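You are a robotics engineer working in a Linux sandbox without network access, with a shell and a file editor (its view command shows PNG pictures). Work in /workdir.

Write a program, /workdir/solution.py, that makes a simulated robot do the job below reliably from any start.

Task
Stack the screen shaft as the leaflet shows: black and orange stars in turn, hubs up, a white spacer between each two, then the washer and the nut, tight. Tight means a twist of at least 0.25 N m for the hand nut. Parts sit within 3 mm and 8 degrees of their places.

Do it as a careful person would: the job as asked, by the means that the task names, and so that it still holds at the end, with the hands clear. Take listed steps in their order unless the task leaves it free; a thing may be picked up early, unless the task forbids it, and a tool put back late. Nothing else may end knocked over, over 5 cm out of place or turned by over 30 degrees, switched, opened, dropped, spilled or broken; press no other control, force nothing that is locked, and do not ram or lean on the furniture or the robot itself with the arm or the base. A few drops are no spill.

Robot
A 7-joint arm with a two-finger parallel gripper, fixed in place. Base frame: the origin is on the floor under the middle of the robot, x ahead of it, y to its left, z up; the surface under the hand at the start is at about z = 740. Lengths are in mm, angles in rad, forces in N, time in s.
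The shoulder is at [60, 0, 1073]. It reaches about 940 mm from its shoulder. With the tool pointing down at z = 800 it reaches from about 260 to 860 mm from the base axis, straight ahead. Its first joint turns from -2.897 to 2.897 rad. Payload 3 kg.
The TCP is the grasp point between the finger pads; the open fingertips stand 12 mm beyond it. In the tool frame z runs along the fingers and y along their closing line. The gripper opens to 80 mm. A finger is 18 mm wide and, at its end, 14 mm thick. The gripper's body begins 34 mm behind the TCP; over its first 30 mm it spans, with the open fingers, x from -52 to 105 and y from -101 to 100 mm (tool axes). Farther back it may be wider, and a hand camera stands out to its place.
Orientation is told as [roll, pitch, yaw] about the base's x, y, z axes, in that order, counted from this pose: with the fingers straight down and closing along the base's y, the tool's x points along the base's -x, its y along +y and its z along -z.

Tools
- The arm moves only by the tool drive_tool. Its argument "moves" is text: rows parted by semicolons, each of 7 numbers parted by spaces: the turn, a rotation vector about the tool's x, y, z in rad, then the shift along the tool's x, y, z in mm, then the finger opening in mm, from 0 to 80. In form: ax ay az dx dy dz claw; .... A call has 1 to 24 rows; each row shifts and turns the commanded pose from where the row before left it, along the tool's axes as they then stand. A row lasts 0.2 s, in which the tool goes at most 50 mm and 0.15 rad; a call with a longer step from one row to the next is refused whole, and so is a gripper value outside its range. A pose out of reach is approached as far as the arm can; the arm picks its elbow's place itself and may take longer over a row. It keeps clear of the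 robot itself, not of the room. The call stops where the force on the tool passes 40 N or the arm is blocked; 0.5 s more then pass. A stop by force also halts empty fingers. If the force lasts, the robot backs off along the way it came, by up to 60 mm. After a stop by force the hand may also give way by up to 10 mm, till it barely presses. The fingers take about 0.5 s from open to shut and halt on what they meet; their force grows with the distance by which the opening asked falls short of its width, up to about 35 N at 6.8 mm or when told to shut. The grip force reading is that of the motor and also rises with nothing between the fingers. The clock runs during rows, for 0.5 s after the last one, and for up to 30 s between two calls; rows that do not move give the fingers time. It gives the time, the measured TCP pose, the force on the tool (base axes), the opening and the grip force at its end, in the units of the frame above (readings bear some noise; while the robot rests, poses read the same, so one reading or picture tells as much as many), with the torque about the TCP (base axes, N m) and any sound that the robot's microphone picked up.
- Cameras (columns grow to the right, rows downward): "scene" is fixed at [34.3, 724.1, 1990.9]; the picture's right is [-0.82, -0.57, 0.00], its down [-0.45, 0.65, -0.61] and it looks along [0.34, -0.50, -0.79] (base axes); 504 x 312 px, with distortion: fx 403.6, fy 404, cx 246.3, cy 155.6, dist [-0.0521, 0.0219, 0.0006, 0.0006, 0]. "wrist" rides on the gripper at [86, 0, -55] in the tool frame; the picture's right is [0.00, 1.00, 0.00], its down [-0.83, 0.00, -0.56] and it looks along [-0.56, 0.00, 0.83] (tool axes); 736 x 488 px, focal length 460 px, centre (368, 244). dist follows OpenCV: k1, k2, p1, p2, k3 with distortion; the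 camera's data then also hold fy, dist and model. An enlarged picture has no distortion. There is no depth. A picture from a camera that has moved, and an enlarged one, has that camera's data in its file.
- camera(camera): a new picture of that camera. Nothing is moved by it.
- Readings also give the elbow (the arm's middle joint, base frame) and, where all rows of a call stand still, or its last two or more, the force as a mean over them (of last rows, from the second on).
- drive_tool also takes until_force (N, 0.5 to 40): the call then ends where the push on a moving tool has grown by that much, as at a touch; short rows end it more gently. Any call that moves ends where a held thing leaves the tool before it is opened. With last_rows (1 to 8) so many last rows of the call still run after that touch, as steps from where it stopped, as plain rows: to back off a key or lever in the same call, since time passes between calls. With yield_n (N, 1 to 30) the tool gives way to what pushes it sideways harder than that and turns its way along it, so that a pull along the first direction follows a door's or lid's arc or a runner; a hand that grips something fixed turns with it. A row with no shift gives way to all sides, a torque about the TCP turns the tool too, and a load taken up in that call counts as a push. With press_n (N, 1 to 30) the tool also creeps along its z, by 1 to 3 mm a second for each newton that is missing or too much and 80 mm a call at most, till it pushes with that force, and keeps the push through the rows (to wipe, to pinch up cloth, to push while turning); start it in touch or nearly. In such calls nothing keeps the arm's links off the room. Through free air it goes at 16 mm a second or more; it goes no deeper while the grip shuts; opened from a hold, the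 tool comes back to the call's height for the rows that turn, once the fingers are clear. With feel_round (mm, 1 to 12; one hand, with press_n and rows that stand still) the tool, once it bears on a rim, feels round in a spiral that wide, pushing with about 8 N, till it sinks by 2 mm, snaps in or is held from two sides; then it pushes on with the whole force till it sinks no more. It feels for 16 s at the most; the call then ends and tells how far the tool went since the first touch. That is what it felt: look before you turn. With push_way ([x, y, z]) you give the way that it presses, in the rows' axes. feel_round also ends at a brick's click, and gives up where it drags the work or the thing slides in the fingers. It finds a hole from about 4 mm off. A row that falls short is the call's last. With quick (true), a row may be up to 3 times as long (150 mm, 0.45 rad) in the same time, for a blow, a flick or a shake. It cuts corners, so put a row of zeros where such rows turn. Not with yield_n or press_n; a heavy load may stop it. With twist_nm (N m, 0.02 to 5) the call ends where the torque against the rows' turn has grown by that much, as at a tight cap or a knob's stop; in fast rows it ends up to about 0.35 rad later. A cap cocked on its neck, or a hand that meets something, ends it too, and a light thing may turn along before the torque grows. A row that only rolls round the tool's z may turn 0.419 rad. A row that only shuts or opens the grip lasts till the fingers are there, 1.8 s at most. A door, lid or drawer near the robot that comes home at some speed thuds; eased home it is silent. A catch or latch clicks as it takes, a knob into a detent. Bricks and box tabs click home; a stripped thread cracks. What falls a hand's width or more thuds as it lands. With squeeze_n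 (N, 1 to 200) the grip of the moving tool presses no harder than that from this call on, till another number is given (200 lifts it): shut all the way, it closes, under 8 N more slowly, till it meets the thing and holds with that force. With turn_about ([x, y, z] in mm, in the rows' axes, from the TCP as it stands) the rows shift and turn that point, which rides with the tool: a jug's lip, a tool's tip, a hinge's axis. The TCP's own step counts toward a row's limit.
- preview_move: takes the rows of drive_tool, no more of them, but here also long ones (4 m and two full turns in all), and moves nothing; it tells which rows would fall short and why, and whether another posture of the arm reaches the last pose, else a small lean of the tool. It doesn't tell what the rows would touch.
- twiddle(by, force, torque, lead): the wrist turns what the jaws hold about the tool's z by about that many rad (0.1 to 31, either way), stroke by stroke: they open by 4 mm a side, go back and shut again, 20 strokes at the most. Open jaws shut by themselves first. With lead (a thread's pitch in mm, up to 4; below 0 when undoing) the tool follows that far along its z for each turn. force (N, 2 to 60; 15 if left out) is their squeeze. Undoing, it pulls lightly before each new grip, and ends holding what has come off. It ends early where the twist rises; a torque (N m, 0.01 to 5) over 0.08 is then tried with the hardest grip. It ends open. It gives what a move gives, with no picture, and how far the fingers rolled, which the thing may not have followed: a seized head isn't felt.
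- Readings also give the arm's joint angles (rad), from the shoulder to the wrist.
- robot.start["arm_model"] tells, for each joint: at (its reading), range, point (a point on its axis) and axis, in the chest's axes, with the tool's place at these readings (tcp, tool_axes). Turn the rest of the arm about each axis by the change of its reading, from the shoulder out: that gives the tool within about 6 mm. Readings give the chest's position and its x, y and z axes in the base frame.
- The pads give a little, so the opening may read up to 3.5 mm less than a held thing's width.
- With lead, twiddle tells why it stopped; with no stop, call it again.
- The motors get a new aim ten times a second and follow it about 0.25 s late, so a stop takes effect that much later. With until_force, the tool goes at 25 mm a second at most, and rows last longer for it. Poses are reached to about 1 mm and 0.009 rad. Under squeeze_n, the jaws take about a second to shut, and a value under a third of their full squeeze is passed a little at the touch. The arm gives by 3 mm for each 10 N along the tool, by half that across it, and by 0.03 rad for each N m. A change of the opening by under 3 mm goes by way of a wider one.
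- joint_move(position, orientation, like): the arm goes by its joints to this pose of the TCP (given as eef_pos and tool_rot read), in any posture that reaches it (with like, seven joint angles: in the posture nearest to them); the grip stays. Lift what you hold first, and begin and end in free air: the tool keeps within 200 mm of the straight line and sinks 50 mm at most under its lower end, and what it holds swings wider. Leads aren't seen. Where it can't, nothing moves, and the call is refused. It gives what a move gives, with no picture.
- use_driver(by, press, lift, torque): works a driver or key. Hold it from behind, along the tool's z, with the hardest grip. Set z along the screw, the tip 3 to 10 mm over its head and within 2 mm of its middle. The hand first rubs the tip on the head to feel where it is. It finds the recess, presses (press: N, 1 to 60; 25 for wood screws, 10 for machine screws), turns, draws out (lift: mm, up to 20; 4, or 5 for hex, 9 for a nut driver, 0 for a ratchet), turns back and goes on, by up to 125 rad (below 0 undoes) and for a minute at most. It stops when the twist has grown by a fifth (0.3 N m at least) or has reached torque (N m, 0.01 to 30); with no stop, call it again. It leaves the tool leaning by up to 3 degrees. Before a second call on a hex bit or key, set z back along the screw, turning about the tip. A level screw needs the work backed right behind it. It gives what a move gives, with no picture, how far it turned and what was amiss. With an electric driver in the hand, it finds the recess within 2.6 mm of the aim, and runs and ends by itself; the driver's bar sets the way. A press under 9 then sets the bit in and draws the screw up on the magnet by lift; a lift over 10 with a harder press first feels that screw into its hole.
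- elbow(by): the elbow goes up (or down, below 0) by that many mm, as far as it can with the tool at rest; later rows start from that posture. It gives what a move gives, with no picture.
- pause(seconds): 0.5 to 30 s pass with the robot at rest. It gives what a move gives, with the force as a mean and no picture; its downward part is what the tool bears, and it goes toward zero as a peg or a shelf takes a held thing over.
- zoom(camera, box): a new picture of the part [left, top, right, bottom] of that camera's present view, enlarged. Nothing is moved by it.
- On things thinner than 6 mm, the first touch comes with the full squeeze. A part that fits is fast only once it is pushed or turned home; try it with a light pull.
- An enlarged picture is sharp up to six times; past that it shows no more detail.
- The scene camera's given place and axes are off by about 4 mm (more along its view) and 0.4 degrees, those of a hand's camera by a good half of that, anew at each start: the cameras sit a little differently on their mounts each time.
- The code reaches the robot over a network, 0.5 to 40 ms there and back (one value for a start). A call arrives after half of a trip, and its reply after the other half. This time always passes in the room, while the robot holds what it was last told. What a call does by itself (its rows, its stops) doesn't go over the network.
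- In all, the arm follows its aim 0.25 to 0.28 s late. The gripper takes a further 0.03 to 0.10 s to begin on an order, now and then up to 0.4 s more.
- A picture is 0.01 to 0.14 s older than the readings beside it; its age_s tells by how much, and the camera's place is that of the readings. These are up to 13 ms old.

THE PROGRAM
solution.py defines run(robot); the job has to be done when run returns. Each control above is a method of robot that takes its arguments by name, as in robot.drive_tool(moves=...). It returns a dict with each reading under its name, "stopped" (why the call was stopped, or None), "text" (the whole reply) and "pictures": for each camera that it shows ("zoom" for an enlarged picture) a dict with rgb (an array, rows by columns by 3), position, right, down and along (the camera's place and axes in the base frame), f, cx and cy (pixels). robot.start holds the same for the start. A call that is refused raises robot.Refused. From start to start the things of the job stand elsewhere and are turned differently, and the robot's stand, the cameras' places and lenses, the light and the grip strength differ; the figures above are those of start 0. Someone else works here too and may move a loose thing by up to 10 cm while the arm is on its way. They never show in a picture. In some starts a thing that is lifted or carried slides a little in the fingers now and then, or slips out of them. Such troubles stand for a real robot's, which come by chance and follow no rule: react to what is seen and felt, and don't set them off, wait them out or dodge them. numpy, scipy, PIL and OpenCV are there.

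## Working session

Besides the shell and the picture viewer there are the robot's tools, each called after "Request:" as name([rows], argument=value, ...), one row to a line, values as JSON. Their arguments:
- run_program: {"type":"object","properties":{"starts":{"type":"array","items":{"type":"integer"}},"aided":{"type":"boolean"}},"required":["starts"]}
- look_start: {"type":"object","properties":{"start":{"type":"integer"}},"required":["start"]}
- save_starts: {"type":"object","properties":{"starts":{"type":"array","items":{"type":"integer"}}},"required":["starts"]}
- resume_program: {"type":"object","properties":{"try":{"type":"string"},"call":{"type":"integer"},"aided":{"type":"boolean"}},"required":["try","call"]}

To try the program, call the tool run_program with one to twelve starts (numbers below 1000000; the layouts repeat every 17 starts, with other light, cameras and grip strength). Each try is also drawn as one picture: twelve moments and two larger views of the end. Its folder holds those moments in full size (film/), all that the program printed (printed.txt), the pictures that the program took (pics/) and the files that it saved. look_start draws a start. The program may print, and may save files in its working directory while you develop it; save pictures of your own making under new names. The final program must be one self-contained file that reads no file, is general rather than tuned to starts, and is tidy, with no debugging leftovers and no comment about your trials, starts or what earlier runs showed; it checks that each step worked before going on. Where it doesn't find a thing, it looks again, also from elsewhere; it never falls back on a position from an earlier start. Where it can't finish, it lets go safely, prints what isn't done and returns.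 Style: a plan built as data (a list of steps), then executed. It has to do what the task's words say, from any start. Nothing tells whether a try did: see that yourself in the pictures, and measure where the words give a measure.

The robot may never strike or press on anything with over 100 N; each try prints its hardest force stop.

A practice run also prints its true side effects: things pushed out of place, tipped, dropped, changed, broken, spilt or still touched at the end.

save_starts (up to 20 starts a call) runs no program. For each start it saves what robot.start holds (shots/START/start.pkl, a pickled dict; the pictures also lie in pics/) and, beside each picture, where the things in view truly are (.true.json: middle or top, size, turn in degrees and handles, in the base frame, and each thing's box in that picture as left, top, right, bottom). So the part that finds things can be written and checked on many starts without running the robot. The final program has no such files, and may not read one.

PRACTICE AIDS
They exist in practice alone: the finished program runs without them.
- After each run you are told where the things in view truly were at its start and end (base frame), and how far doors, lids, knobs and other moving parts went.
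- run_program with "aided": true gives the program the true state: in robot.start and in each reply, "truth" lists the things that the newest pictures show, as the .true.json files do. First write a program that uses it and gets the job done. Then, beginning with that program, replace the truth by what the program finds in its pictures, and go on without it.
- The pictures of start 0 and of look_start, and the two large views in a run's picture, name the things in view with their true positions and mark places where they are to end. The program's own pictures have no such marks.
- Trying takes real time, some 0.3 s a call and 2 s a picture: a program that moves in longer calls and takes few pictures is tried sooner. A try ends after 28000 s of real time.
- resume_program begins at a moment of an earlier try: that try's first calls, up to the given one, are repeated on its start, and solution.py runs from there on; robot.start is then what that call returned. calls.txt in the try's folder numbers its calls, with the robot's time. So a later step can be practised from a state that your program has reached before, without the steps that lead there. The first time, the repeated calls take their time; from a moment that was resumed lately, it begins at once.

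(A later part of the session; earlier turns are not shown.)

```bash
cd /workdir; cat src/head.py src/base.py src/shapes.py src/kin.py
```

```text
from copy import copy
from dataclasses import dataclass
from functools import cached_property

import cv2
import numpy as np
from scipy.spatial.transform import Rotation

WORKSPACE = (200.0, 1100.0, -800.0, 800.0)  # where parts are looked for: x from, to, y from, to
SURE = 0.62                                 # the share of a part's edges that has to be seen
TABLE = 740.0                               # the table's height, until it is measured
CRUISE = 350.0                              # over the table: the tool clears everything here
FINGERTIP, FINGER_WIDTH = 12.0, 18.0
OPEN = 80.0
LEAST_ROOM = 0.25
GRIP_LEANS = ((0, 0), (-0.13, 0), (0.15, 0), (0.3, 0), (0.45, 0), (0.6, 0), (0.72, 3), (0.85, 4), (0.8, 8))
GAP, PALM = 18.0, 34.0
LIFT, HOVER = 50.0, 25.0
CARRY_HEIGHTS = (LIFT, 140.0, 280.0)
# ---------------------------------------------------------------- poses

DOWN = np.diag([-1.0, 1.0, -1.0])  # the tool's axes at roll = pitch = yaw = 0
UP = np.array([0.0, 0.0, 1.0])


def unit(v):
    return v / np.linalg.norm(v, axis=-1, keepdims=True)


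def wrap(angle, period=2 * np.pi):
    return (angle + period / 2) % period - period / 2


def rotation(vector):
    return Rotation.from_rotvec(vector).as_matrix()


def frame(turn, place):
    """4 x 4 poses from rotations and places."""
    turn, place = np.asarray(turn, float), np.asarray(place, float)
    out = np.zeros(np.broadcast_shapes(turn.shape[:-2], place.shape[:-1]) + (4, 4))
    out[..., :3, :3], out[..., :3, 3], out[..., 3, 3] = turn, place, 1
    return out


def upright(x, y, z, yaw=0.0):
    x, y, z, yaw = np.broadcast_arrays(x, y, z, yaw)
    return frame(rotation(yaw[..., None] * UP), np.stack([x, y, z], -1))


def tool_pose(place, yaw=0.0, lean=0.0):
    """The tool pointing down, leaning about its closing line (above 0: camera side up)."""
    angles = np.stack(np.broadcast_arrays(lean, yaw), -1)
    return frame(Rotation.from_euler("yz", angles).as_matrix() @ DOWN, place)


def shifted(pose, by):
    out = pose.copy()
    out[..., :3, 3] += by
    return out


def apply(pose, points):
    return points @ np.swapaxes(pose[..., :3, :3], -1, -2) + pose[..., None, :3, 3]


def yaw_of(pose):
    """The heading of a pose's y axis, counted from the base's y."""
    return np.arctan2(-pose[..., 0, 1], pose[..., 1, 1])


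def yaw_towards(way):
    return np.arctan2(way[..., 1], way[..., 0])


def pose_error(pose, goal):
    """The shift (m) and the turn (rad) from poses to goals, in base axes."""
    turn = goal[..., :3, :3] @ np.swapaxes(pose[..., :3, :3], -1, -2)
    shift = (goal[..., :3, 3] - pose[..., :3, 3]) / 1000
    return np.concatenate([shift, Rotation.from_matrix(turn).as_rotvec()], -1)


def between(a, b, share):
    """The pose that share of the way from a to b."""
    error = pose_error(a, b) * share
    return frame(rotation(error[..., 3:]) @ a[..., :3, :3], a[..., :3, 3] + 1000 * error[..., :3])
# ---------------------------------------------------------------- the things

def polar(radius, angle):
    return np.stack([radius * np.cos(angle), radius * np.sin(angle)], -1)


def circle(diameter, count=48):
    return polar(diameter / 2, np.arange(count) * 2 * np.pi / count)


def rectangle(depth, width):
    return np.array([(1, 1), (-1, 1), (-1, -1), (1, -1)]) * (depth / 2, width / 2)


def star_outline(phase):
    """Eight bent arms; the phase (degrees) sets them against the square hole."""
    radius, angle = np.array([(31.1, -13.4), (44.5, -0.5), (56.6, 12.0), (65.9, 25.6), (66.4, 27.3),
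                              (65.3, 29.0), (63.2, 29.6), (61.5, 28.9), (50.9, 18.8), (40.0, 13.9),
                              (31.1, 14.6), (31.1, 22.7)]).T
    return np.vstack([polar(radius, np.radians(angle + phase + 45 * k)) for k in range(8)])


def nut_outline():
    angle = np.arange(72) * np.pi / 36
    return polar(20.7 + 2.1 * np.cos(6 * angle), angle)


class Shape:
    """Upright prisms (outline, bottom, top), a hole through them, and points on their edges."""

    CELL = 0.5

    def __init__(self, prisms, hole=None, gap=2.5, posts=()):
        self.height = max(top for _, _, top in prisms)
        self.radius = max(np.linalg.norm(outline, axis=1).max() for outline, _, _ in prisms)
        rims = [(outline, top, 1.0) for outline, _, top in prisms] + [(*prisms[0][:2], 0.3)]
        if hole is not None:
            rims += [(hole, self.height, 1.5), (hole, 0, 0.3)]
        edges = [self._along(outline, z, gap) for outline, z, _ in rims]
        weights = [np.full(e.shape[1], rim[2]) for e, rim in zip(edges, rims)]
        for outline, bottom, top in posts:
            points = np.array([(x, y, z) for x, y in outline for z in np.arange(bottom, top, 2 * gap)])
            edges.append(np.stack([points, np.tile(UP, (len(points), 1))]))
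            weights.append(np.ones(len(points)))
        self.points, self.tangents = np.concatenate(edges, 1)
        self.weights = np.concatenate(weights)
        self.middle = int(self.radius / self.CELL) + 4
        self.relief = np.zeros((2 * self.middle + 1,) * 2, np.float32)
        for outline, _, top in prisms + ([] if hole is None else [(hole, 0, 0)]):
            corners = np.round((outline / self.CELL + self.middle) * 16).astype(np.int32)
            cv2.fillPoly(self.relief, [corners], float(top), shift=4)
        self.relief = cv2.erode(self.relief, np.ones((3, 3)))

    @staticmethod
    def _along(outline, z, gap):
        steps = np.roll(outline, -1, 0) - outline
        lengths = np.linalg.norm(steps, axis=1)
        ends = np.cumsum(lengths)
        count = max(24, int(ends[-1] / gap) // 4 * 4)
        at = (np.arange(count) + 0.5) * ends[-1] / count
        k = np.searchsorted(ends, at)
        tangents = unit(steps[k])
        points = outline[k] + tangents * (at - ends[k] + lengths[k])[:, None]
        return np.stack([np.c_[points, np.full(count, z)], np.c_[tangents, np.zeros(count)]])

    def exposed(self, eye):
        """Which edge points the thing itself does not hide from an eye (in its own frame)."""
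        rays = eye - self.points
        rays /= np.abs(rays[:, 2:])
        rise = np.arange(1.0, self.height + 1, 1.5)
        path = self.points[:, None] + rays[:, None] * rise[:, None]
        cells = np.clip(np.round(path[..., :2] / self.CELL + self.middle), 0, 2 * self.middle)
        cells = cells.astype(int)
        inside = (path[..., 2] > 0) & (path[..., 2] < self.relief[cells[..., 1], cells[..., 0]])
        return ~inside.any(1)


@dataclass(frozen=True, eq=False)
class Kind:
    """A sort of part, as it lies on the table."""
    name: str
    shape: Shape
    colour: str       # its class in a picture
    face: tuple       # height, inner and outer radius of a ring that shows this colour
    period: float     # the turn after which it looks the same
    width: float      # between the pads
    shoulder: float   # the fingertips have to stay above this height


def star(name, phase):
    shape = Shape([(star_outline(phase), 0, 13), (circle(45.7), 13, 24)], rectangle(23.7, 23.7))
    return Kind(name + " star", shape, name, (16, 19, 28), np.pi / 2, 46, 12.5)


STARS = BLACK, ORANGE = star("black", 0.0), star("orange", -22.5)
SPACER = Kind("spacer", Shape([(circle(44), 0, 16)], rectangle(23.7, 23.7), 2), "white",
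              (16, 15, 20), np.pi / 2, 44, 0)
WASHER = Kind("washer", Shape([(circle(50.3), 0, 10)], circle(13.2), 2), "grey",
              (10, 9, 22), 0.0, 50, 0)
NUT = Kind("nut", Shape([(nut_outline(), 4, 20)], circle(13.3), 1.5), "blue",
           (20, 9, 17), np.pi / 3, 40, 4)
KINDS = (BLACK, ORANGE, SPACER, WASHER, NUT)

COLLAR, SQUARE_TOP, STUD_TOP = 34.0, 217.0, 243.5  # heights on the shaft, over the table
SQUARE = (rectangle(22, 22), COLLAR, SQUARE_TOP - 3.5)
STAND = Shape([(rectangle(99.5, 149.5), 0, 8), (circle(57), 8, COLLAR), SQUARE,
               (circle(10.4), SQUARE_TOP, STUD_TOP)], posts=[SQUARE])
LEAFLET_WIDTH, LEAFLET_DEPTH = 418.0, 198.0
LEAFLET_FOOT, LEAFLET_TOP = np.array([0.0, 8.0]), np.array([148.0, 267.0])  # (behind, above)
PLATE = np.array([50.0, 75.0, 12.0])  # half depth, half width and height, with its screws
# ---------------------------------------------------------------- the arm's shape

def row_of_balls(a, b, radius, gap=22.0):
    """Balls (x, y, z, r) that cover a rounded rod from a to b."""
    a, b = np.array(a, float), np.array(b, float)
    count = int(np.linalg.norm(b - a) / gap) + 2
    return np.c_[np.linspace(a, b, count), np.full(count, radius)]


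def hand_balls():
    """The gripper's body and the hand camera, in the tool frame."""
    rods = [((x, -86, z), (x, 86, z), 19) for x in (-14, 14) for z in (-51, -78, -105)]
    rods += [((-36, -30, -56), (-36, 30, -56), 18), ((30, 0, -85), (90, 0, -75), 14),
             ((92, -6, -64), (92, 6, -64), 26), ((0, 0, -115), (0, 0, -150), 50),
             ((0, -50, -128), (0, -62, -128), 30)]
    return np.vstack([row_of_balls(*rod) for rod in rods])


def finger_balls(opening):
    """The two fingers, in the tool frame."""
    rods = [((x, side * (opening / 2 + 7), 5), (x, side * (opening / 2 + 16), -30), 7)
            for x in (-3, 3) for side in (-1, 1)]
    return np.vstack([row_of_balls(*rod, gap=12) for rod in rods])


ELBOW_STEP = np.array([-0.2, 0, 0.35, 0, -0.1, 0, 0])


class Chain:
    """Kinematics of the arm for many postures at once, and balls that cover its links."""

    def __init__(self, start):
        model = start["arm_model"]
        chest, axes = np.array(start["chest position"]), np.array(start["chest axes"]).T
        self.at = np.array(model["at"])
        self.low, self.high = np.array(model["range"]).T
        self.points = np.array(model["point"]) @ axes.T + chest
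        self.axes = unit(np.array(model["axis"]) @ axes.T)
        self.tool = frame(axes @ np.array(model["tool_axes"]).T, axes @ model["tcp"] + chest)
        self.shoulder = self.points[1]
        self.balls = self._cover_links()

    def _cover_links(self):
        elbow, wrist, head = self.points[3], self.points[5], self.points[6]
        bend, fore, side, down = self.axes[3:]
        hand = hand_balls()
        hand[:, :3] = apply(self.tool, hand[:, :3])
        rods = {
            2: [(self.shoulder, elbow, 75)],
            3: [(elbow - 60 * bend, elbow + 60 * bend, 66), (elbow, wrist - 290 * fore, 66)],
            4: [(wrist - 290 * fore, wrist - 200 * fore, 60), (wrist - 200 * fore, wrist, 52),
                (wrist - 200 * fore + 25 * side, wrist + 78 * side, 52),
                (wrist, wrist + 78 * side, 54)],
            5: [(wrist, head - 107 * down, 54), (head - 145 * down, head - 60 * down, 49)],
        }
        balls = {k: np.vstack([row_of_balls(*rod, gap=30) for rod in v]) for k, v in rods.items()}
        balls[6] = hand
        return balls

    def links(self, q):
        """How each link has moved from the model's posture: postures x 7 x 4 x 4."""
        out = np.zeros((len(q), 7, 4, 4))
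        moved = np.eye(4)
        for j in range(7):
            turn = rotation(np.outer(q[:, j] - self.at[j], self.axes[j]))
            moved = out[:, j] = moved @ frame(turn, self.points[j] - turn @ self.points[j])
        return out

    def follow(self, q, goal, steps=4):
        """Joints that reach the goal poses with the least motion, and whether they do."""
        for _ in range(steps):
            links = self.links(q)
            tool = links[:, 6] @ self.tool
            axes = np.einsum("njab,jb->nja", links[..., :3, :3], self.axes)
            points = np.einsum("njab,jb->nja", links[..., :3, :3], self.points) + links[..., :3, 3]
            jac = np.concatenate([np.cross(axes, tool[:, None, :3, 3] - points) / 1000, axes], 2)
            normal = np.einsum("nja,njb->nab", jac, jac) + 2e-5 * np.eye(6)
            step = (jac @ np.linalg.solve(normal, pose_error(tool, goal)[..., None]))[..., 0]
            step /= np.maximum(1, np.abs(step).max(1, keepdims=True) / 0.35)
            q = q + step
        error = pose_error(self.links(q)[:, 6] @ self.tool, goal)
        return q, (np.abs(error[:, :3]).max(1) < 0.001) & (np.abs(error[:, 3:]).max(1) < 0.01)

    def postures(self, goal, swings):
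        """Joints that reach goal poses: the goal's number, the elbow's swing and the joints."""
        q = np.tile(self.at, (len(goal), 1))
        q[:, 0] = np.arctan2(goal[:, 1, 3], goal[:, 0, 3] - self.shoulder[0])
        q[:, 1], q[:, 2], q[:, 4] = 0.4, 0, 0
        twist = yaw_of(goal) - yaw_of(self.links(q)[:, 6] @ self.tool)
        middle = (self.low[6] + self.high[6]) / 2
        q[:, 6] = middle + wrap(q[:, 6] + twist * np.sign(self.axes[6, 2]) - middle)
        q, fits = self.follow(q, goal, 14)
        number, q = np.flatnonzero(fits), q[fits]
        found = [(number, np.zeros(len(q)), q)]
        for side in (-1, 1):
            swung = q
            for k in range(1, swings + 1):
                swung, fits = self.follow(swung + side * ELBOW_STEP, goal[number], 4)
                found.append((number[fits], np.full(fits.sum(), k), swung[fits]))
        return [np.concatenate(column) for column in zip(*found)]

    def slack(self, q):
        """The distance of each posture from the nearest joint stop."""
        return np.minimum(q - self.low, self.high - q).min(1)

    def cover(self, q):
        """Centres (postures x balls x 3) and radii of the balls."""
        links = self.links(q)
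        centres = [apply(links[:, k], b[:, :3]) for k, b in self.balls.items()]
        return np.concatenate(centres, 1), np.concatenate([b[:, 3] for b in self.balls.values()])
```

```bash
cd /workdir; cat src/vision.py
```

```text
# ---------------------------------------------------------------- seeing

TINTS = {"table": (0.0, 0.0), "grey": (0.2, 0.16), "orange": (0.7, -0.3), "blue": (-0.1, 0.45)}


PAD_CORNERS = np.array([(9, -49.2, 7.8), (9, 49.2, 7.8)])


def camera_pose(picture):
    axes = np.column_stack([picture["right"], picture["down"], picture["along"]])
    return frame(Rotation.from_matrix(axes).as_matrix(), picture["position"])


def look_up(image, pixels):
    """Values of an image at (rows x columns x 2) pixel positions; zero outside it."""
    return cv2.remap(image, pixels.astype(np.float32), None, cv2.INTER_LINEAR)


class View:
    """A picture from the hand camera. Its lens holds the camera's place on the tool."""

    def __init__(self, picture, lens, opening):
        self.given, self.lens = camera_pose(picture), lens
        self.f, self.centre = picture["f"], np.array([picture["cx"], picture["cy"]]) - 0.5
        self.rgb = picture["rgb"].astype(np.float32)
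        self.opening, self.free = opening, self._beside_fingers(opening)
        self.contrasts = {}

    @property
    def pose(self):
        return self.given @ self.lens.error

    @property
    def tool(self):
        return self.given @ np.linalg.inv(self.lens.mount)

    def project(self, points, pose=None):
        local = apply(np.linalg.inv(self.pose if pose is None else pose), points)
        return self.centre + self.f * local[..., :2] / np.maximum(local[..., 2:], 1.0)

    def scale(self, point):
        """Pixels per mm at a point."""
        return self.f / max(20.0, (point - self.pose[:3, 3]) @ self.pose[:3, 2])

    def _beside_fingers(self, opening):
        free = np.zeros(self.rgb.shape[:2], np.float32)
        free[3:-3, 3:-3] = 1
        for side in (-1, 1):
            for sections in (((13, 11, 16), (-12, 12, 18)), ((-8, 12, 18), (-34, 13, 32))):
                corners = [(x, side * (opening / 2 + y), z) for z, half, thick in sections
                           for x in (-half, half) for y in (-1.5, thick)]
                pixels = self.project(np.array(corners), self.lens.mount @ self.lens.error)
                cv2.fillConvexPoly(free, cv2.convexHull(pixels.astype(np.int32)), 0.0)
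        return free

    @cached_property
    def colours(self):
        """A mask for each colour class. Tint and brightness are taken against the table's."""
        log = np.log(cv2.GaussianBlur(self.rgb, (0, 0), 0.7) + 5)
        tint, light = log[..., ::2] - log[..., 1:2], log.mean(2)
        green = (tint.max(2) < -0.05) & (tint.sum(2) < -0.2) & (self.free > 0)
        if green.sum() < 500:
            green = self.free > 0
        tint -= np.median(tint[green], 0)
        light -= np.percentile(light[green], 60)
        nearest = np.argmin([np.linalg.norm(tint - t, axis=2) for t in TINTS.values()], 0)
        masks = {name: nearest == k for k, name in enumerate(TINTS)}
        masks["white"] = masks["grey"] & (light > 0.2)
        masks["black"] = masks["grey"] & (light < 0.05)
        return {name: mask * self.free for name, mask in masks.items()}

    def ground_grid(self, z, area, cell):
        """The points of a level plane over an area (x0, x1, y0, y1), and their pixels."""
        x, y = np.meshgrid(np.arange(*area[:2], cell), np.arange(*area[2:], cell))
        points = np.stack([x, y, np.full_like(x, z)], -1)
        return points, self.project(points)

    def contrast(self, blur):
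        """The tensor (xx, xy, yy) of relative colour change, at a blur in pixels."""
        blur = 2 ** (round(2 * np.log2(max(blur, 0.7))) / 2)
        if blur not in self.contrasts:
            log = np.log(cv2.GaussianBlur(self.rgb, (0, 0), blur) + 10)
            dy, dx = (2.5 * blur * d for d in np.gradient(log, axis=(0, 1)))
            tensor = np.stack([(dx * dx).sum(2), (dx * dy).sum(2), (dy * dy).sum(2)], -1)
            self.contrasts[blur] = (tensor * self.free[..., None]).astype(np.float32)
        return self.contrasts[blur]

    def outline(self, shape, pose, chosen):
        """Pixels and picture normals of chosen edge points, for one pose or many."""
        points, tangents = shape.points[chosen], shape.tangents[chosen]
        pixels = self.project(apply(pose, points))
        along = self.project(apply(pose, points + 0.2 * tangents)) - pixels
        along /= np.linalg.norm(along, axis=-1, keepdims=True) + 1e-9
        return pixels, along[..., ::-1] * (1, -1)

    def in_sight(self, shape, pose):
        """Which edge points of a thing this picture can show."""
        eye = (np.linalg.inv(pose) @ self.pose)[:3, 3]
        points = apply(pose, shape.points)
        pixels, sideways = self.project(points), apply(np.linalg.inv(self.tool), points)[:, 1]
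        inside = (np.abs(pixels - self.centre) < self.centre - 4).all(1)
        clear = (look_up(self.free, pixels[None])[0] > 0.99) | (np.abs(sideways) < self.opening / 2 + 1)
        return shape.exposed(eye) & inside & clear


class Lens:
    """The hand camera's given place on the tool, and the error of that place."""

    def __init__(self):
        self.mounts, self.mount, self.error = [], np.eye(4), np.eye(4)

    def note(self, tool, picture):
        self.mounts.append(np.linalg.inv(tool) @ camera_pose(picture))
        mean = np.mean(self.mounts, 0)
        self.mount = frame(Rotation.from_matrix(mean[:3, :3]).as_matrix(), mean[:3, 3])


def nudged(pose, by, about=None):
    """A pose after a shift and a turn (six numbers) in its own frame, or in another one."""
    move = frame(rotation(by[..., 3:]), by[..., :3])
    return pose @ move if about is None else about @ move @ np.linalg.inv(about) @ pose


def search(view, shape, pose, reach, count=2000, about=None):
    """The pose within a reach (six half ranges) whose upper edges lie best on the picture's."""
    random = np.random.default_rng(0)
    upper = np.flatnonzero(shape.weights >= 1)
    upper = upper[::1 + len(upper) // 150]
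    scale = view.scale(pose[:3, 3])
    best = np.zeros((1, 6))
    for share, blur, keep in ((1.0, 1.4, 12), (0.2, 0.9, 6), (0.07, 0.5, 1)):
        tries = best[np.arange(count) % len(best)]
        tries[len(best):] += share * reach * random.uniform(-1, 1, (count - len(best), 6))
        pixels, normals = view.outline(shape, nudged(pose, tries, about), upper)
        xx, xy, yy = np.moveaxis(look_up(view.contrast(blur * scale), pixels), -1, 0)
        nx, ny = np.moveaxis(normals, -1, 0)
        across = np.maximum(0, nx * nx * xx + 2 * nx * ny * xy + ny * ny * yy)
        strength = np.sqrt(np.maximum(0, 3 * across - 2 * (xx + yy)))
        score = strength / (strength + 0.3) @ shape.weights[upper]
        best = tries[np.argsort(-score)[:keep]]
        count = max(400, count // 3)
    return nudged(pose, best[0], about)


class Match:
    """For each visible edge point of a thing, the edge beside it in a picture."""

    def __init__(self, view, shape, pose, reach):
        self.view = view
        seen = view.in_sight(shape, pose)
        self.share = seen[shape.weights >= 1].mean()
        self.points, self.rank = shape.points[seen], shape.weights[seen]
        self.normals, self.places, self.weights = np.zeros((0, 2)), np.zeros(0), np.zeros(0)
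        if seen.any():
            self._find_edges(*view.outline(shape, pose, seen), reach)

    def _find_edges(self, pixels, normals, reach):
        offsets = np.arange(-reach - 1.5, reach + 1.6, 0.5)
        lines = pixels[:, None] + offsets[:, None] * normals[:, None]
        sideways = normals[:, None, ::-1] * (1, -1)
        profile = sum(look_up(self.view.rgb, lines + k * sideways) for k in (-1, 0, 1)) / 3
        change = np.linalg.norm(profile[:, 4:] - profile[:, :-4], axis=2)
        relative = change / (np.linalg.norm(profile[:, 4:] + profile[:, :-4], axis=2) / 2 + 15)
        left, mid, right = change[:, :-2], change[:, 1:-1], change[:, 2:]
        offsets, relative = offsets[3:-3], relative[:, 1:-1]
        merit = ((mid >= left) & (mid > right)) * relative * np.exp(-(offsets / reach) ** 2)
        k = np.arange(len(pixels)), merit.argmax(1)
        between_samples = 0.25 * (right - left)[k] / np.maximum((2 * mid - left - right)[k], 1e-6)
        strength = relative[k] * (merit[k] > 0)
        self.normals = normals
        self.places = (pixels * normals).sum(1) + offsets[k[1]] + np.clip(between_samples, -1, 1)
        self.weights = strength ** 2 / (strength ** 2 + 0.08 ** 2)

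    def misfit(self, pose, camera=None):
        """Pixels from the model's edges to the picture's."""
        pixels = self.view.project(apply(pose, self.points), camera)
        return (pixels * self.normals).sum(1) - self.places

    def support(self, pose):
        """The share of the visible upper edges that the picture bears out."""
        upper = self.rank >= 1
        close = np.abs(self.misfit(pose)) < 0.9 + 0.2 * self.view.scale(pose[:3, 3])
        return float((self.weights * close)[upper].mean()) if upper.sum() > 12 else 0.0


def least_misfit(misfit, weights, spread, tolerance, rounds=4):
    """Robust least squares about zero, with a prior spread for each unknown (0: fixed)."""
    free = np.flatnonzero(spread)
    x = np.zeros(len(spread))
    now = misfit(x)
    steps = 0.01 * np.diag(spread)[free]
    slopes = np.array([(misfit(step) - now) / 0.01 for step in steps])
    for _ in range(rounds):
        left = now + x[free] @ slopes
        trust = slopes * weights / (1 + (left / tolerance) ** 2)
        x[free] = -np.linalg.solve(trust @ slopes.T + np.eye(len(free)), trust @ now)
    return x * spread


def refine(views, shape, pose, spread, about=None):
    """Fit a thing's edges to pictures. Returns its pose and how well the best one bears it out."""
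    for mm, tolerance in ((1.5, 1.5), (1.0, 1.0), (0.5, 0.6), (0.5, 0.6)):
        matches = [Match(v, shape, pose, max(2.0, mm * v.scale(pose[:3, 3]))) for v in views]
        weights = np.concatenate([m.weights * m.rank for m in matches])
        if weights.sum() < 5:
            return pose, 0.0
        pose = nudged(pose, least_misfit(
            lambda x: np.concatenate([m.misfit(nudged(pose, x, about)) for m in matches]),
            weights, spread, tolerance), about)
    return pose, max(m.support(pose) * min(1.0, m.share / 0.35) for m in matches)


def level(shift, turn):
    """Six half ranges for a thing that lies flat."""
    return np.array([shift, shift, 0, 0, 0, turn])


def fit_lying(view, kind, pose, shift=10.0):
    """The pose of a part that lies flat near a pose, at any turn, and its support."""
    pose = search(view, kind.shape, pose, level(shift, kind.period / 2))
    turns = (0, np.pi / 4) if kind in STARS else (0,)  # a star's arms leave the hole's turn open
    spread = level(3, 0.1 if kind.period else 0)
    fits = [refine([view], kind.shape, pose @ upright(0, 0, 0, t), spread) for t in turns]
    pose, support = max(fits, key=lambda fit: fit[1])
    return pose, support * (shows_face(view, kind, pose) > 0.6)


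def fit_held(view, kind, grasp):
    """The pose in the tool frame of a part between the pads, near a former one, and its support.

    The part may have slid, turned, or swung about the closing line; a small swing is not trusted."""
    tool, turn = view.tool, 0.2 if kind.period else 0
    spread, best = np.array([2, 0.3, 2, 0, 0, turn / 6]), (tool @ grasp, 0.0)
    for reach, count in (((2, 0.5, 2, 0, 0, turn / 4), 1000), ((12, 0.5, 12, 0.02, 0.4, turn), 20000)):
        pose = search(view, kind.shape, tool @ grasp, np.array(reach), count, tool)
        straight = refine([view], kind.shape, pose, spread, tool)
        swung = refine([view], kind.shape, straight[0], spread + (0, 0, 0, 0.005, 0.03, 0), tool)
        fit = swung if np.linalg.norm((swung[0] - straight[0])[:3, 2]) > 0.03 else straight
        best = fit if fit[1] > best[1] + 0.05 else best
        if best[1] > 0.75:
            break
    return np.linalg.inv(tool) @ best[0], best[1]


def ring_share(mask, known, inner, outer, cell):
    """For each cell, the share of a ring round it that a mask covers, of what is known."""
    span = np.arange(-int(outer / cell), int(outer / cell) + 1) * cell
    radius = np.hypot(*np.meshgrid(span, span))
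    ring = ((radius >= inner) & (radius <= outer)).astype(np.float32)
    covered, seen = (cv2.filter2D(m, -1, ring / ring.sum()) for m in (mask, known))
    return covered / np.maximum(seen, 0.75)


def peaks(score, points, least, apart):
    """The points of a score's highest peaks, no two of them close together."""
    score, found = score.copy(), []
    while score.max() > least and len(found) < 8:
        found.append(points[np.unravel_index(score.argmax(), score.shape)])
        score[np.linalg.norm(points - found[-1], axis=-1) < apart] = 0
    return found


def spots_like(view, kind, table, area, cell=2.5):
    """Places on the table where a picture shows the colour and size of a kind of part."""
    height, inner, outer = kind.face
    points, pixels = view.ground_grid(table + height, area, cell)
    own, green, known = (look_up(m, pixels) for m in
                         (view.colours[kind.colour], view.colours["table"], view.free))
    rim = kind.shape.radius
    score = ring_share(own, known, inner, outer, cell)
    score *= 1 - ring_share(own, known, rim + 5, rim + 14, cell)
    score *= ring_share(green, known, rim + 2, rim + 20, cell) > 0.3
    return [upright(x, y, table) for x, y, _ in peaks(score, points, 0.45, rim)]


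def shows_face(view, kind, pose):
    """How much of a part's top has its colour."""
    ring = np.c_[circle(36), np.full(48, kind.shape.height)]
    pixels = view.project(apply(pose, ring))[None]
    return look_up(view.colours[kind.colour], pixels).sum() / max(look_up(view.free, pixels).sum(), 12)


def find_stand(views, table, cell=3.0):
    """The pose of the shaft's stand, from its blue plate; None if no picture shows it."""
    for view in views:
        points, pixels = view.ground_grid(table + 8, WORKSPACE, cell)
        blue, known = look_up(view.colours["blue"], pixels), look_up(view.free, pixels)
        green = look_up(view.colours["table"], pixels)
        score = ring_share(blue, known, 34, 50, cell) * (ring_share(green, known, 95, 115, cell) > 0.5)
        for x, y, _ in peaks(score, points, 0.45, 120):
            middle = points[(blue > 0.5) & (np.hypot(points[..., 0] - x, points[..., 1] - y) < 110)]
            pose = upright(*(middle.min(0) + middle.max(0))[:2] / 2, table)
            pose = search(view, STAND, pose, level(14, np.pi / 2), 8000)
            pose, support = refine([view], STAND, pose, level(3, 0.05))
            if support > 0.55:
                return pose
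    return None


def find_leaflet(views, table):
    """The pose of the middle of the leaflet's foot, x pointing behind it; None if not seen."""
    def sheet(across, up):
        behind, above = (LEAFLET_FOOT + np.outer(up, unit(LEAFLET_TOP - LEAFLET_FOOT))).T
        return np.c_[behind, across, above]

    def border(inset):
        foot, side = np.linspace(-195, 195, 21), np.linspace(15, 150, 8)
        return np.vstack([sheet(foot, np.full(21, inset))] + [
            sheet(np.full(8, s * (LEAFLET_WIDTH / 2 - inset)), side) for s in (-1, 1)])

    def score(poses, inset):
        total = 0
        for view in views:
            paper = view.colours["white"] - view.colours["table"]
            inner, outer = (look_up(paper, view.project(apply(poses, border(d)))) for d in (inset, -inset))
            total = total + (inner - outer).mean(1)
        return total

    centres = []
    for view in views:
        points, pixels = view.ground_grid(table + 60, (300, 1400, -900, 900), 8.0)
        white = cv2.blur(look_up(view.colours["white"], pixels), (15, 15))
        centres += peaks(white, points, 0.6, 150)
    if not centres:
        return None
    random = np.random.default_rng(0)
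    best = np.array([(x, y, np.arctan2(y, x) / 2) for x, y, _ in centres])
    for reach, inset in (((150, 200, 0.8), 30), ((40, 60, 0.15), 14), ((12, 20, 0.05), 6), ((4, 6, 0.02), 3)):
        tries = best[np.arange(6000) % len(best)] + random.uniform(-1, 1, (6000, 3)) * reach
        scores = score(upright(tries[:, 0], tries[:, 1], table, tries[:, 2]), inset)
        best = tries[np.argsort(-scores)[:15]]
    x, y, yaw = best.mean(0)
    return upright(x, y, table, yaw) if scores.max() > 0.9 else None


def sightings(view, shape, pose, heights):
    """Pixels (height, column, row) at which a picture shows points on the axis of a thing."""
    if view.in_sight(shape, pose)[shape.weights >= 1].mean() < 0.45:
        return []
    tilt = 0.015 * (len(heights) > 1)
    pose = search(view, shape, pose, np.array([8, 8, 0, tilt, tilt, 0.01]), 2000 if tilt else 500)
    pose, support = refine([view], shape, pose, np.array([3, 3, 4, tilt, tilt, 0.02]))
    pixels = view.project(apply(pose, np.outer(heights, UP)))
    shown = look_up(view.free, pixels[None])[0] > 0.99
    return list(np.c_[heights, pixels][shown]) if support > 0.6 else []


def pad_corners(views):
    """Pixels at which pictures show the outer corners of the open fingers' dark pads."""
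    light = np.mean([np.log(view.rgb.mean(2) + 10) for view in views], 0)
    view, along = views[0], np.linspace(0, 1, 12)[:, None]
    grid = np.stack(np.meshgrid(*[np.linspace(-1, 1, 41)] * 2), -1).reshape(-1, 1, 2)
    pixels = view.project(PAD_CORNERS, view.lens.mount)
    for corner, pixel in zip(PAD_CORNERS, pixels):
        inward = np.array([(0, -np.sign(corner[1]), 0), (0, 0, -1)])
        edges = corner + np.vstack([(1 + 6 * along) * inward[0], (2 + 12 * along) * inward[1]])
        across, shift = np.repeat(inward[::-1], len(along), 0), np.zeros(2)
        for reach, depth, darkness in ((36, 1.0, 1.5), (4, 0.2, 1.0)):
            tries = shift + reach * grid
            inner, outer = (look_up(light, tries + view.project(edges + d * across, view.lens.mount))
                            for d in (depth, -depth))
            shift = tries[(outer - darkness * inner).mean(1).argmax(), 0]
        pixel += shift
    return pixels


def calibrate(lens, views, things):
    """Fit the camera's error, the table's height and the things' places to all pictures.

    A thing is a shape, its pose and the heights of its marks. Returns the new poses."""
    seen = [(k, n, *sighting) for k, thing in enumerate(things) for n, view in enumerate(views)
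            for sighting in sightings(view, *thing)]
    thing, picture = np.array(seen, int)[:, :2].T
    marks, pixels = np.array(seen)[:, 2, None, None] * UP, np.array(seen)[:, 3:]
    poses, given = np.array([pose for _, pose, _ in things]), np.array([view.given for view in views])
    pixels = np.vstack([pixels, pad_corners(views)])
    spread = np.concatenate([(2.5, 2.5, 2.5, 0.005, 0.005, 0.005, 1.0)] + [(10, 10)] * len(things)
                            + [(0.3, 0.3, 0.3, 0.001, 0.001, 0.001)] * len(views))

    def unpack(x):
        moves, sways = np.split(x[7:], [2 * len(things)])
        error = nudged(lens.error, x[:6])
        placed = shifted(poses, np.c_[moves.reshape(-1, 2), np.full(len(things), x[6])])
        return error, placed, nudged(given @ error, sways.reshape(-1, 6))

    def misfit(x):
        error, placed, cameras = unpack(x)
        shown = views[0].project(apply(placed[thing], marks), cameras[picture])[:, 0]
        return (np.vstack([shown, views[0].project(PAD_CORNERS, lens.mount @ error)]) - pixels).ravel()

    x = least_misfit(misfit, np.full(pixels.size, 6.0), spread, 0.8, 20)
    r=misfit(x); print('   calib n',len(seen),'mad %.2f max %.1f'%(np.median(abs(r)),abs(r).max()), r[-4:].round(1))  #DBG
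    lens.error, poses, _ = unpack(x)
    return poses
```

```bash
cd /workdir; cat src/scene.py src/arm.py
```

```text
# ---------------------------------------------------------------- the room, and ways through it

@dataclass(eq=False)
class Part:
    kind: Kind
    pose: np.ndarray
    support: float = 1.0  # how well a picture bore it out
    handy: bool = None    # whether it can be gripped upright, however high the stack grows

    @property
    def place(self):
        return self.pose[:3, 3]

    @property
    def top(self):
        return apply(self.pose, self.kind.shape.points)[:, 2].max()


class Scene:
    """What is known of the table and the things on it."""

    def __init__(self):
        self.stand = upright(0.0, 0.0, TABLE)
        self.leaflet = None
        self.loose = []
        self.stack = []

    @property
    def table(self):
        return self.stand[2, 3]

    @property
    def level(self):
        """The height over the table at which the next part is to rest."""
        return COLLAR + sum(kind.shape.height for kind in self.stack)

    @property
    def girth(self):
        return BLACK.shape.radius if self.stack else 42.0

    def on_shaft(self, height, turn=0.0):
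        return self.stand @ upright(0, 0, height, turn)

    def from_post(self, points, place, radius, height):
        beside = np.linalg.norm(points[..., :2] - place[:2], axis=-1) - radius
        return np.hypot(np.maximum(beside, 0), np.maximum(points[..., 2] - self.table - height, 0))

    def from_plate(self, points):
        return np.linalg.norm(np.maximum(np.abs(apply(np.linalg.inv(self.stand), points)) - PLATE, 0), axis=-1)

    def from_leaflet(self, points):
        if self.leaflet is None:
            return np.full(points.shape[:-1], np.inf)
        local = apply(np.linalg.inv(self.leaflet), points)
        slopes = (LEAFLET_TOP - LEAFLET_FOOT, LEAFLET_TOP - (LEAFLET_DEPTH, 0))
        normals = unit(np.array([(-slopes[0][1], slopes[0][0]), (0, 1), (slopes[1][1], -slopes[1][0])]))
        outside = ((local[..., ::2] - LEAFLET_TOP) @ normals.T).max(-1)
        return np.hypot(np.maximum(outside, 0), np.maximum(np.abs(local[..., 1]) - LEAFLET_WIDTH / 2, 0))

    def is_open(self, place):
        """Whether a place lies clear of the stand's pedestal and of the leaflet."""
        return (np.linalg.norm(place[:2] - self.stand[:2, 3]) > 45
                and self.from_leaflet(place[None])[0] > 8)

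    def note(self, view, area=WORKSPACE, kinds=KINDS):
        """Add the lying parts that a picture shows, if they are not known yet."""
        for kind in kinds:
            for pose in spots_like(view, kind, self.table, area):
                place = pose[:3, 3]
                near = [part for part in self.loose if np.linalg.norm(part.place - place) < 30]
                if self.is_open(place) and all(part.support < 0.75 for part in near):
                    pose, support = fit_lying(view, kind, pose)
                    if support > max([SURE] + [part.support for part in near]):
                        self.loose = [part for part in self.loose if part not in near]
                        self.loose.append(Part(kind, pose, support))

    def room(self, centres, radii, parts=()):
        """How clear sets of balls stand of the fixed things, or of parts: 1 is ample, 0 a touch."""
        axis = self.stand[:3, 3]
        gaps = [(self.from_post(centres, part.place, part.kind.shape.radius, part.top - self.table), 8)
                for part in parts]
        gaps = gaps or [(self.from_leaflet(centres), 30), (self.from_plate(centres), 8),
                        (self.from_post(centres, axis, 6, STUD_TOP), 25),
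                        (self.from_post(centres, axis, 15, SQUARE_TOP), 30),
                        (self.from_post(centres, axis, self.girth, self.level), 15)]
        return np.min([((gap - radii) / ample).min(-1) for gap, ample in gaps], 0)


@dataclass
class Route:
    """Tool poses to pass in straight lines, the arm's joints at both ends, and a cost."""
    poses: np.ndarray
    first_joints: np.ndarray
    last_joints: np.ndarray
    cost: float
    dbg: str = ''  #DBG


class Planner:
    """Finds routes for handling a part on which the whole arm keeps clear of the other things."""

    def __init__(self, chain, scene, part):
        self.chain, self.scene, self.part = chain, scene, part
        self.others = [other for other in scene.loose if other is not part]

    def room(self, q, poses, extra):
        """How clear the arm stands, with some more balls in the tool frame."""
        centres, radii = self.chain.cover(q)
        heights = centres[..., 2] - radii - self.scene.table
        rooms = [heights.min(1) / 6]
        for limit, parts in ((LEAFLET_TOP[1] + 40, ()), (50, self.others)):
            low = heights.min(0) < limit
            rooms.append(self.scene.room(np.concatenate([centres[:, low], apply(poses, extra[:, :3])], 1),
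                                         np.r_[radii[low], extra[:, 3]], parts))
        return np.min(rooms, 0)

    @staticmethod
    def risk(room, slack):
        risk = 6 * np.maximum(0, 1 - room) + 4 * np.maximum(0, 0.35 - slack)
        return np.where((room > LEAST_ROOM) & (slack > 0.06), risk, np.inf)

    def trace(self, q, ways, extra):
        """Follow chains of poses from postures. Returns the last joints and the risks on the way."""
        room, slack = np.full(len(q), np.inf), np.full(len(q), np.inf)
        for start, end in zip(ways.swapaxes(0, 1), ways.swapaxes(0, 1)[1:]):
            count = int(np.abs(pose_error(start, end) * (30, 30, 30, 5, 5, 5)).max()) + 1
            for share in np.arange(1, count + 1) / count:
                poses = between(start, end, share)
                q, fits = self.chain.follow(q, poses, 3)
                room = np.minimum(room, self.room(q, poses, extra))
                slack = np.minimum(slack, np.where(fits, self.chain.slack(q), 0))
        self.dbg=room,slack  #DBG
        return q, self.risk(room, slack)

    def grip(self, leans, swings):
        """The best way straight down from the cruising height to a grip; None if there is none."""
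        goals, costs = grips(self.part, leans)
        number, swing, q = self.chain.postures(goals, swings)
        if not len(q):
            return None
        fingers, ends = finger_balls(self.part.kind.width + GAP), goals[number]
        turned = np.abs(q[:, 6] - (self.chain.low[6] + self.chain.high[6]) / 2)
        costs = costs[number] + 0.12 * swing + 0.05 * turned
        at_end = self.risk(self.room(q, ends, fingers), self.chain.slack(q))
        order, best = np.argsort(costs + at_end), None
        for few in (order[:30], order[30:400]):
            if not len(few) or (costs + at_end)[few[0]] >= (best.cost - 0.1 if best else np.inf):
                break
            tops = shifted(ends[few], np.outer(self.scene.table + CRUISE - ends[few, 2, 3], UP))
            ways = np.stack([ends[few], tops], 1)
            at_top, risks = self.trace(q[few], ways, fingers)
            totals = costs[few] + np.maximum(risks, at_end[few])
            k = totals.argmin()
            if totals[k] < (best.cost if best else np.inf):
                best = Route(ways[k, ::-1], at_top[k], q[few[k]], totals[k])
                best.dbg='room %.2f slack %.2f swing %d cost %.2f yaw %.2f lean %.2f q %s'%(self.dbg[0][k],self.dbg[1][k],swing[few][k],totals[k],yaw_of(ways[k,0]),np.arcsin(ways[k,0,2,0]),q[few[k]].round(2))  #DBG
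        return best

    def plain_grip(self):
        """A good way to a grip with which the part can go on the shaft, or None."""
        for leans in [GRIP_LEANS[:1]] + [GRIP_LEANS[1:5]] * (self.part.kind not in (WASHER, NUT)):
            route = self.grip(leans, 3)
            if route and route.cost < 1.5:
                return route
        return None

    def any_grip(self):
        return self.grip(GRIP_LEANS, 8)

    def carry(self, grip, ways, costs):
        """The best of some chains of poses for the part, once it is gripped; None if none will do."""
        kind, start = self.part.kind, grip.poses[-1]
        grasp = np.linalg.inv(start) @ self.part.pose
        ways = np.array(ways) @ np.linalg.inv(grasp)
        load = np.c_[apply(grasp, np.c_[circle(2 * kind.shape.radius - 16, 16), np.full(16, 8)]), np.full(16, 8)]
        lifted = self.chain.follow(np.tile(grip.last_joints, (len(ways), 1)), shifted(start, LIFT * UP))[0]
        ways = np.concatenate([np.tile(shifted(start, LIFT * UP), (len(ways), 1, 1, 1)), ways], 1)
        q, risks = self.trace(lifted, ways, np.vstack([finger_balls(kind.width), load]))
        lengths = np.linalg.norm(np.diff(ways[:, :, :3, 3], axis=1), axis=2).sum(1)
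        totals = costs + risks + 0.002 * lengths + 0.15 * np.abs(q[:, 6] - lifted[:, 6])
        k = totals.argmin()
        dbg='carry room %.2f slack %.2f cost %.2f '%(self.dbg[0][k],self.dbg[1][k],totals[k])+str(ways[k,:,:3,3].round().tolist())  #DBG
        return Route(ways[k], lifted[k], q[k], totals[k], dbg) if np.isfinite(totals[k]) else None

    def to_table(self, grip, spots):
        """The best way, as low as may be, to one of some spots on the table."""
        pose, shoulder = self.part.pose, self.chain.shoulder
        ways, costs = [], []
        for spot in spots:
            turn = yaw_towards(spot - shoulder) - yaw_towards(self.part.place - shoulder)
            end = upright(*spot, yaw_of(pose) + turn)
            for height in CARRY_HEIGHTS:
                ways.append([shifted(p, h * UP) for p, h in ((pose, height), (end, height), (end, LIFT), (end, 0))])
                costs.append(0.008 * height + 0.002 * np.linalg.norm(spot - self.scene.stand[:3, 3]))
        return self.carry(grip, ways, np.array(costs)) if ways else None

    def to_shaft(self, grip):
        """The best way low over the table, up beside the shaft and over its end."""
        pose, kind, scene = self.part.pose, self.part.kind, self.scene
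        ways, costs = [], []
        for over in scene.on_shaft(STUD_TOP + HOVER, np.arange(0, 2 * np.pi, kind.period or np.pi / 3)):
            for aside in circle(2 * (scene.girth + 140), 8):
                beside = shifted(over, np.r_[aside, 0])
                for height in CARRY_HEIGHTS:
                    foot = shifted(beside, (height - STUD_TOP - HOVER) * UP)
                    ways.append([shifted(pose, height * UP), foot, beside, over])
                    costs.append(0.008 * height)
        return self.carry(grip, ways, np.array(costs))


def grips(part, leans):
    """Tool poses that hold a lying part from the side, and a cost for each."""
    kind = part.kind
    turn, lean, short = np.array([(t, *way) for t in np.arange(36) * np.pi / 18 for way in leans]).T
    lowest = FINGERTIP * np.cos(lean) + FINGER_WIDTH / 2 * np.abs(np.sin(lean))
    places = np.c_[short[:, None] * polar(1, turn), kind.shoulder + 2 + lowest]
    costs = 1.5 * np.abs(lean) + 0.4 * (lean != 0) + 0.05 * short
    if kind is NUT:  # the pads are to lie against two lobes each
        costs += 2.0 * (np.abs(wrap(turn, kind.period)) > 0.01)
    return part.pose @ tool_pose(places, turn, lean), costs
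# ---------------------------------------------------------------- moving

class Trouble(Exception):
    """A step cannot be finished."""


class Arm:
    """The robot's controls, in terms of poses."""

    def __init__(self, robot):
        self.robot, self.chain = robot, Chain(robot.start)
        self.claw, self.lens = OPEN, Lens()
        self.note(robot.start, settled=True)

    def note(self, reply, settled=False):
        """Take in a reply. Returns whether its call ran to the end."""
        turn = Rotation.from_euler("xyz", reply["tool_rot"]).as_matrix() @ DOWN
        self.pose, self.joints = frame(turn, reply["eef_pos"]), np.array(reply["joint angles"])
        self.reply, self.opening = reply, reply["grip_width"]
        ended = not reply["stopped"] and "out of reach" not in reply["text"]
        if settled or not ended:
            self.aim = self.pose
        self.log()  #DBG
        return ended

    def log(self):  #DBG
        r=self.reply; x=[l for l in r['text'].split('\n') if not l.startswith(('time','eef_pos','tool_rot','wrist_force','ft_torque','grip_','joint','elbow','chest','mean force','stops so','stopped'))]  #DBG
        if VERBOSE or x or (r['stopped'] and 'as was asked' not in r['stopped']): print('   t',r['time'],r['eef_pos'],'err',(pose_error(self.aim,self.pose)*1000).round(1).tolist(),'F',r['wrist_force'],'T',r['ft_torque'],'w',r['grip_width'],r['stopped'],x)  #DBG

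    def drive(self, rows, **options):
        text = "; ".join(" ".join(f"{v:.5f}" for v in (*row, self.claw)) for row in rows)
        return self.note(self.robot.drive_tool(moves=text, **options))

    def glide(self, goal, step=45.0, rest=2, **options):
        """Go straight to a pose. Returns whether nothing stopped the tool."""
        start, error = self.aim, pose_error(self.aim, goal)
        count = int(max(1000 * np.linalg.norm(error[:3]) / step, np.linalg.norm(error[3:]) / 0.14)) + 1
        poses = between(start, goal, np.linspace(0, 1, count + 1)[:, None])
        steps = np.linalg.inv(poses[:-1]) @ poses[1:]
        rows = np.c_[Rotation.from_matrix(steps[:, :3, :3]).as_rotvec(), steps[:, :3, 3]]
        rows = np.vstack([rows, np.zeros((rest, 6))])
        self.aim = goal
        if all(self.drive(rows[k:k + 24], **options) for k in range(0, len(rows), 24)):
            return True
        if "lies on the row's line" in self.reply["text"]:
            self.aim = between(start, goal, pose_error(start, self.pose) @ error / (error @ error))
        return False

    def rise_to(self, z):
        return self.aim[2, 3] > z - 1 or self.glide(shifted(self.aim, (z - self.aim[2, 3]) * UP))

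    def swing_to(self, pose, joints):
        """Go by the joints to a pose in free air."""
        angles = Rotation.from_matrix(pose[:3, :3] @ DOWN).as_euler("xyz")
        try:
            reply = self.robot.joint_move(position=pose[:3, 3].tolist(), orientation=angles.tolist(),
                                          like=joints.tolist())
        except self.robot.Refused as refusal:
            print('   refused', refusal)  #DBG
            return False
        self.aim = pose
        return self.note(reply)

    def jaws(self, opening):
        self.claw = min(opening, OPEN)
        self.drive(np.zeros((1, 6)))

    def holds(self, kind):
        return self.claw == 0 and kind.width - 5 < self.opening < kind.width + 8

    def look(self):
        picture = self.robot.camera(camera="wrist")["pictures"]["wrist"]
        self.lens.note(self.pose, picture)
        return View(picture, self.lens, self.opening)
```

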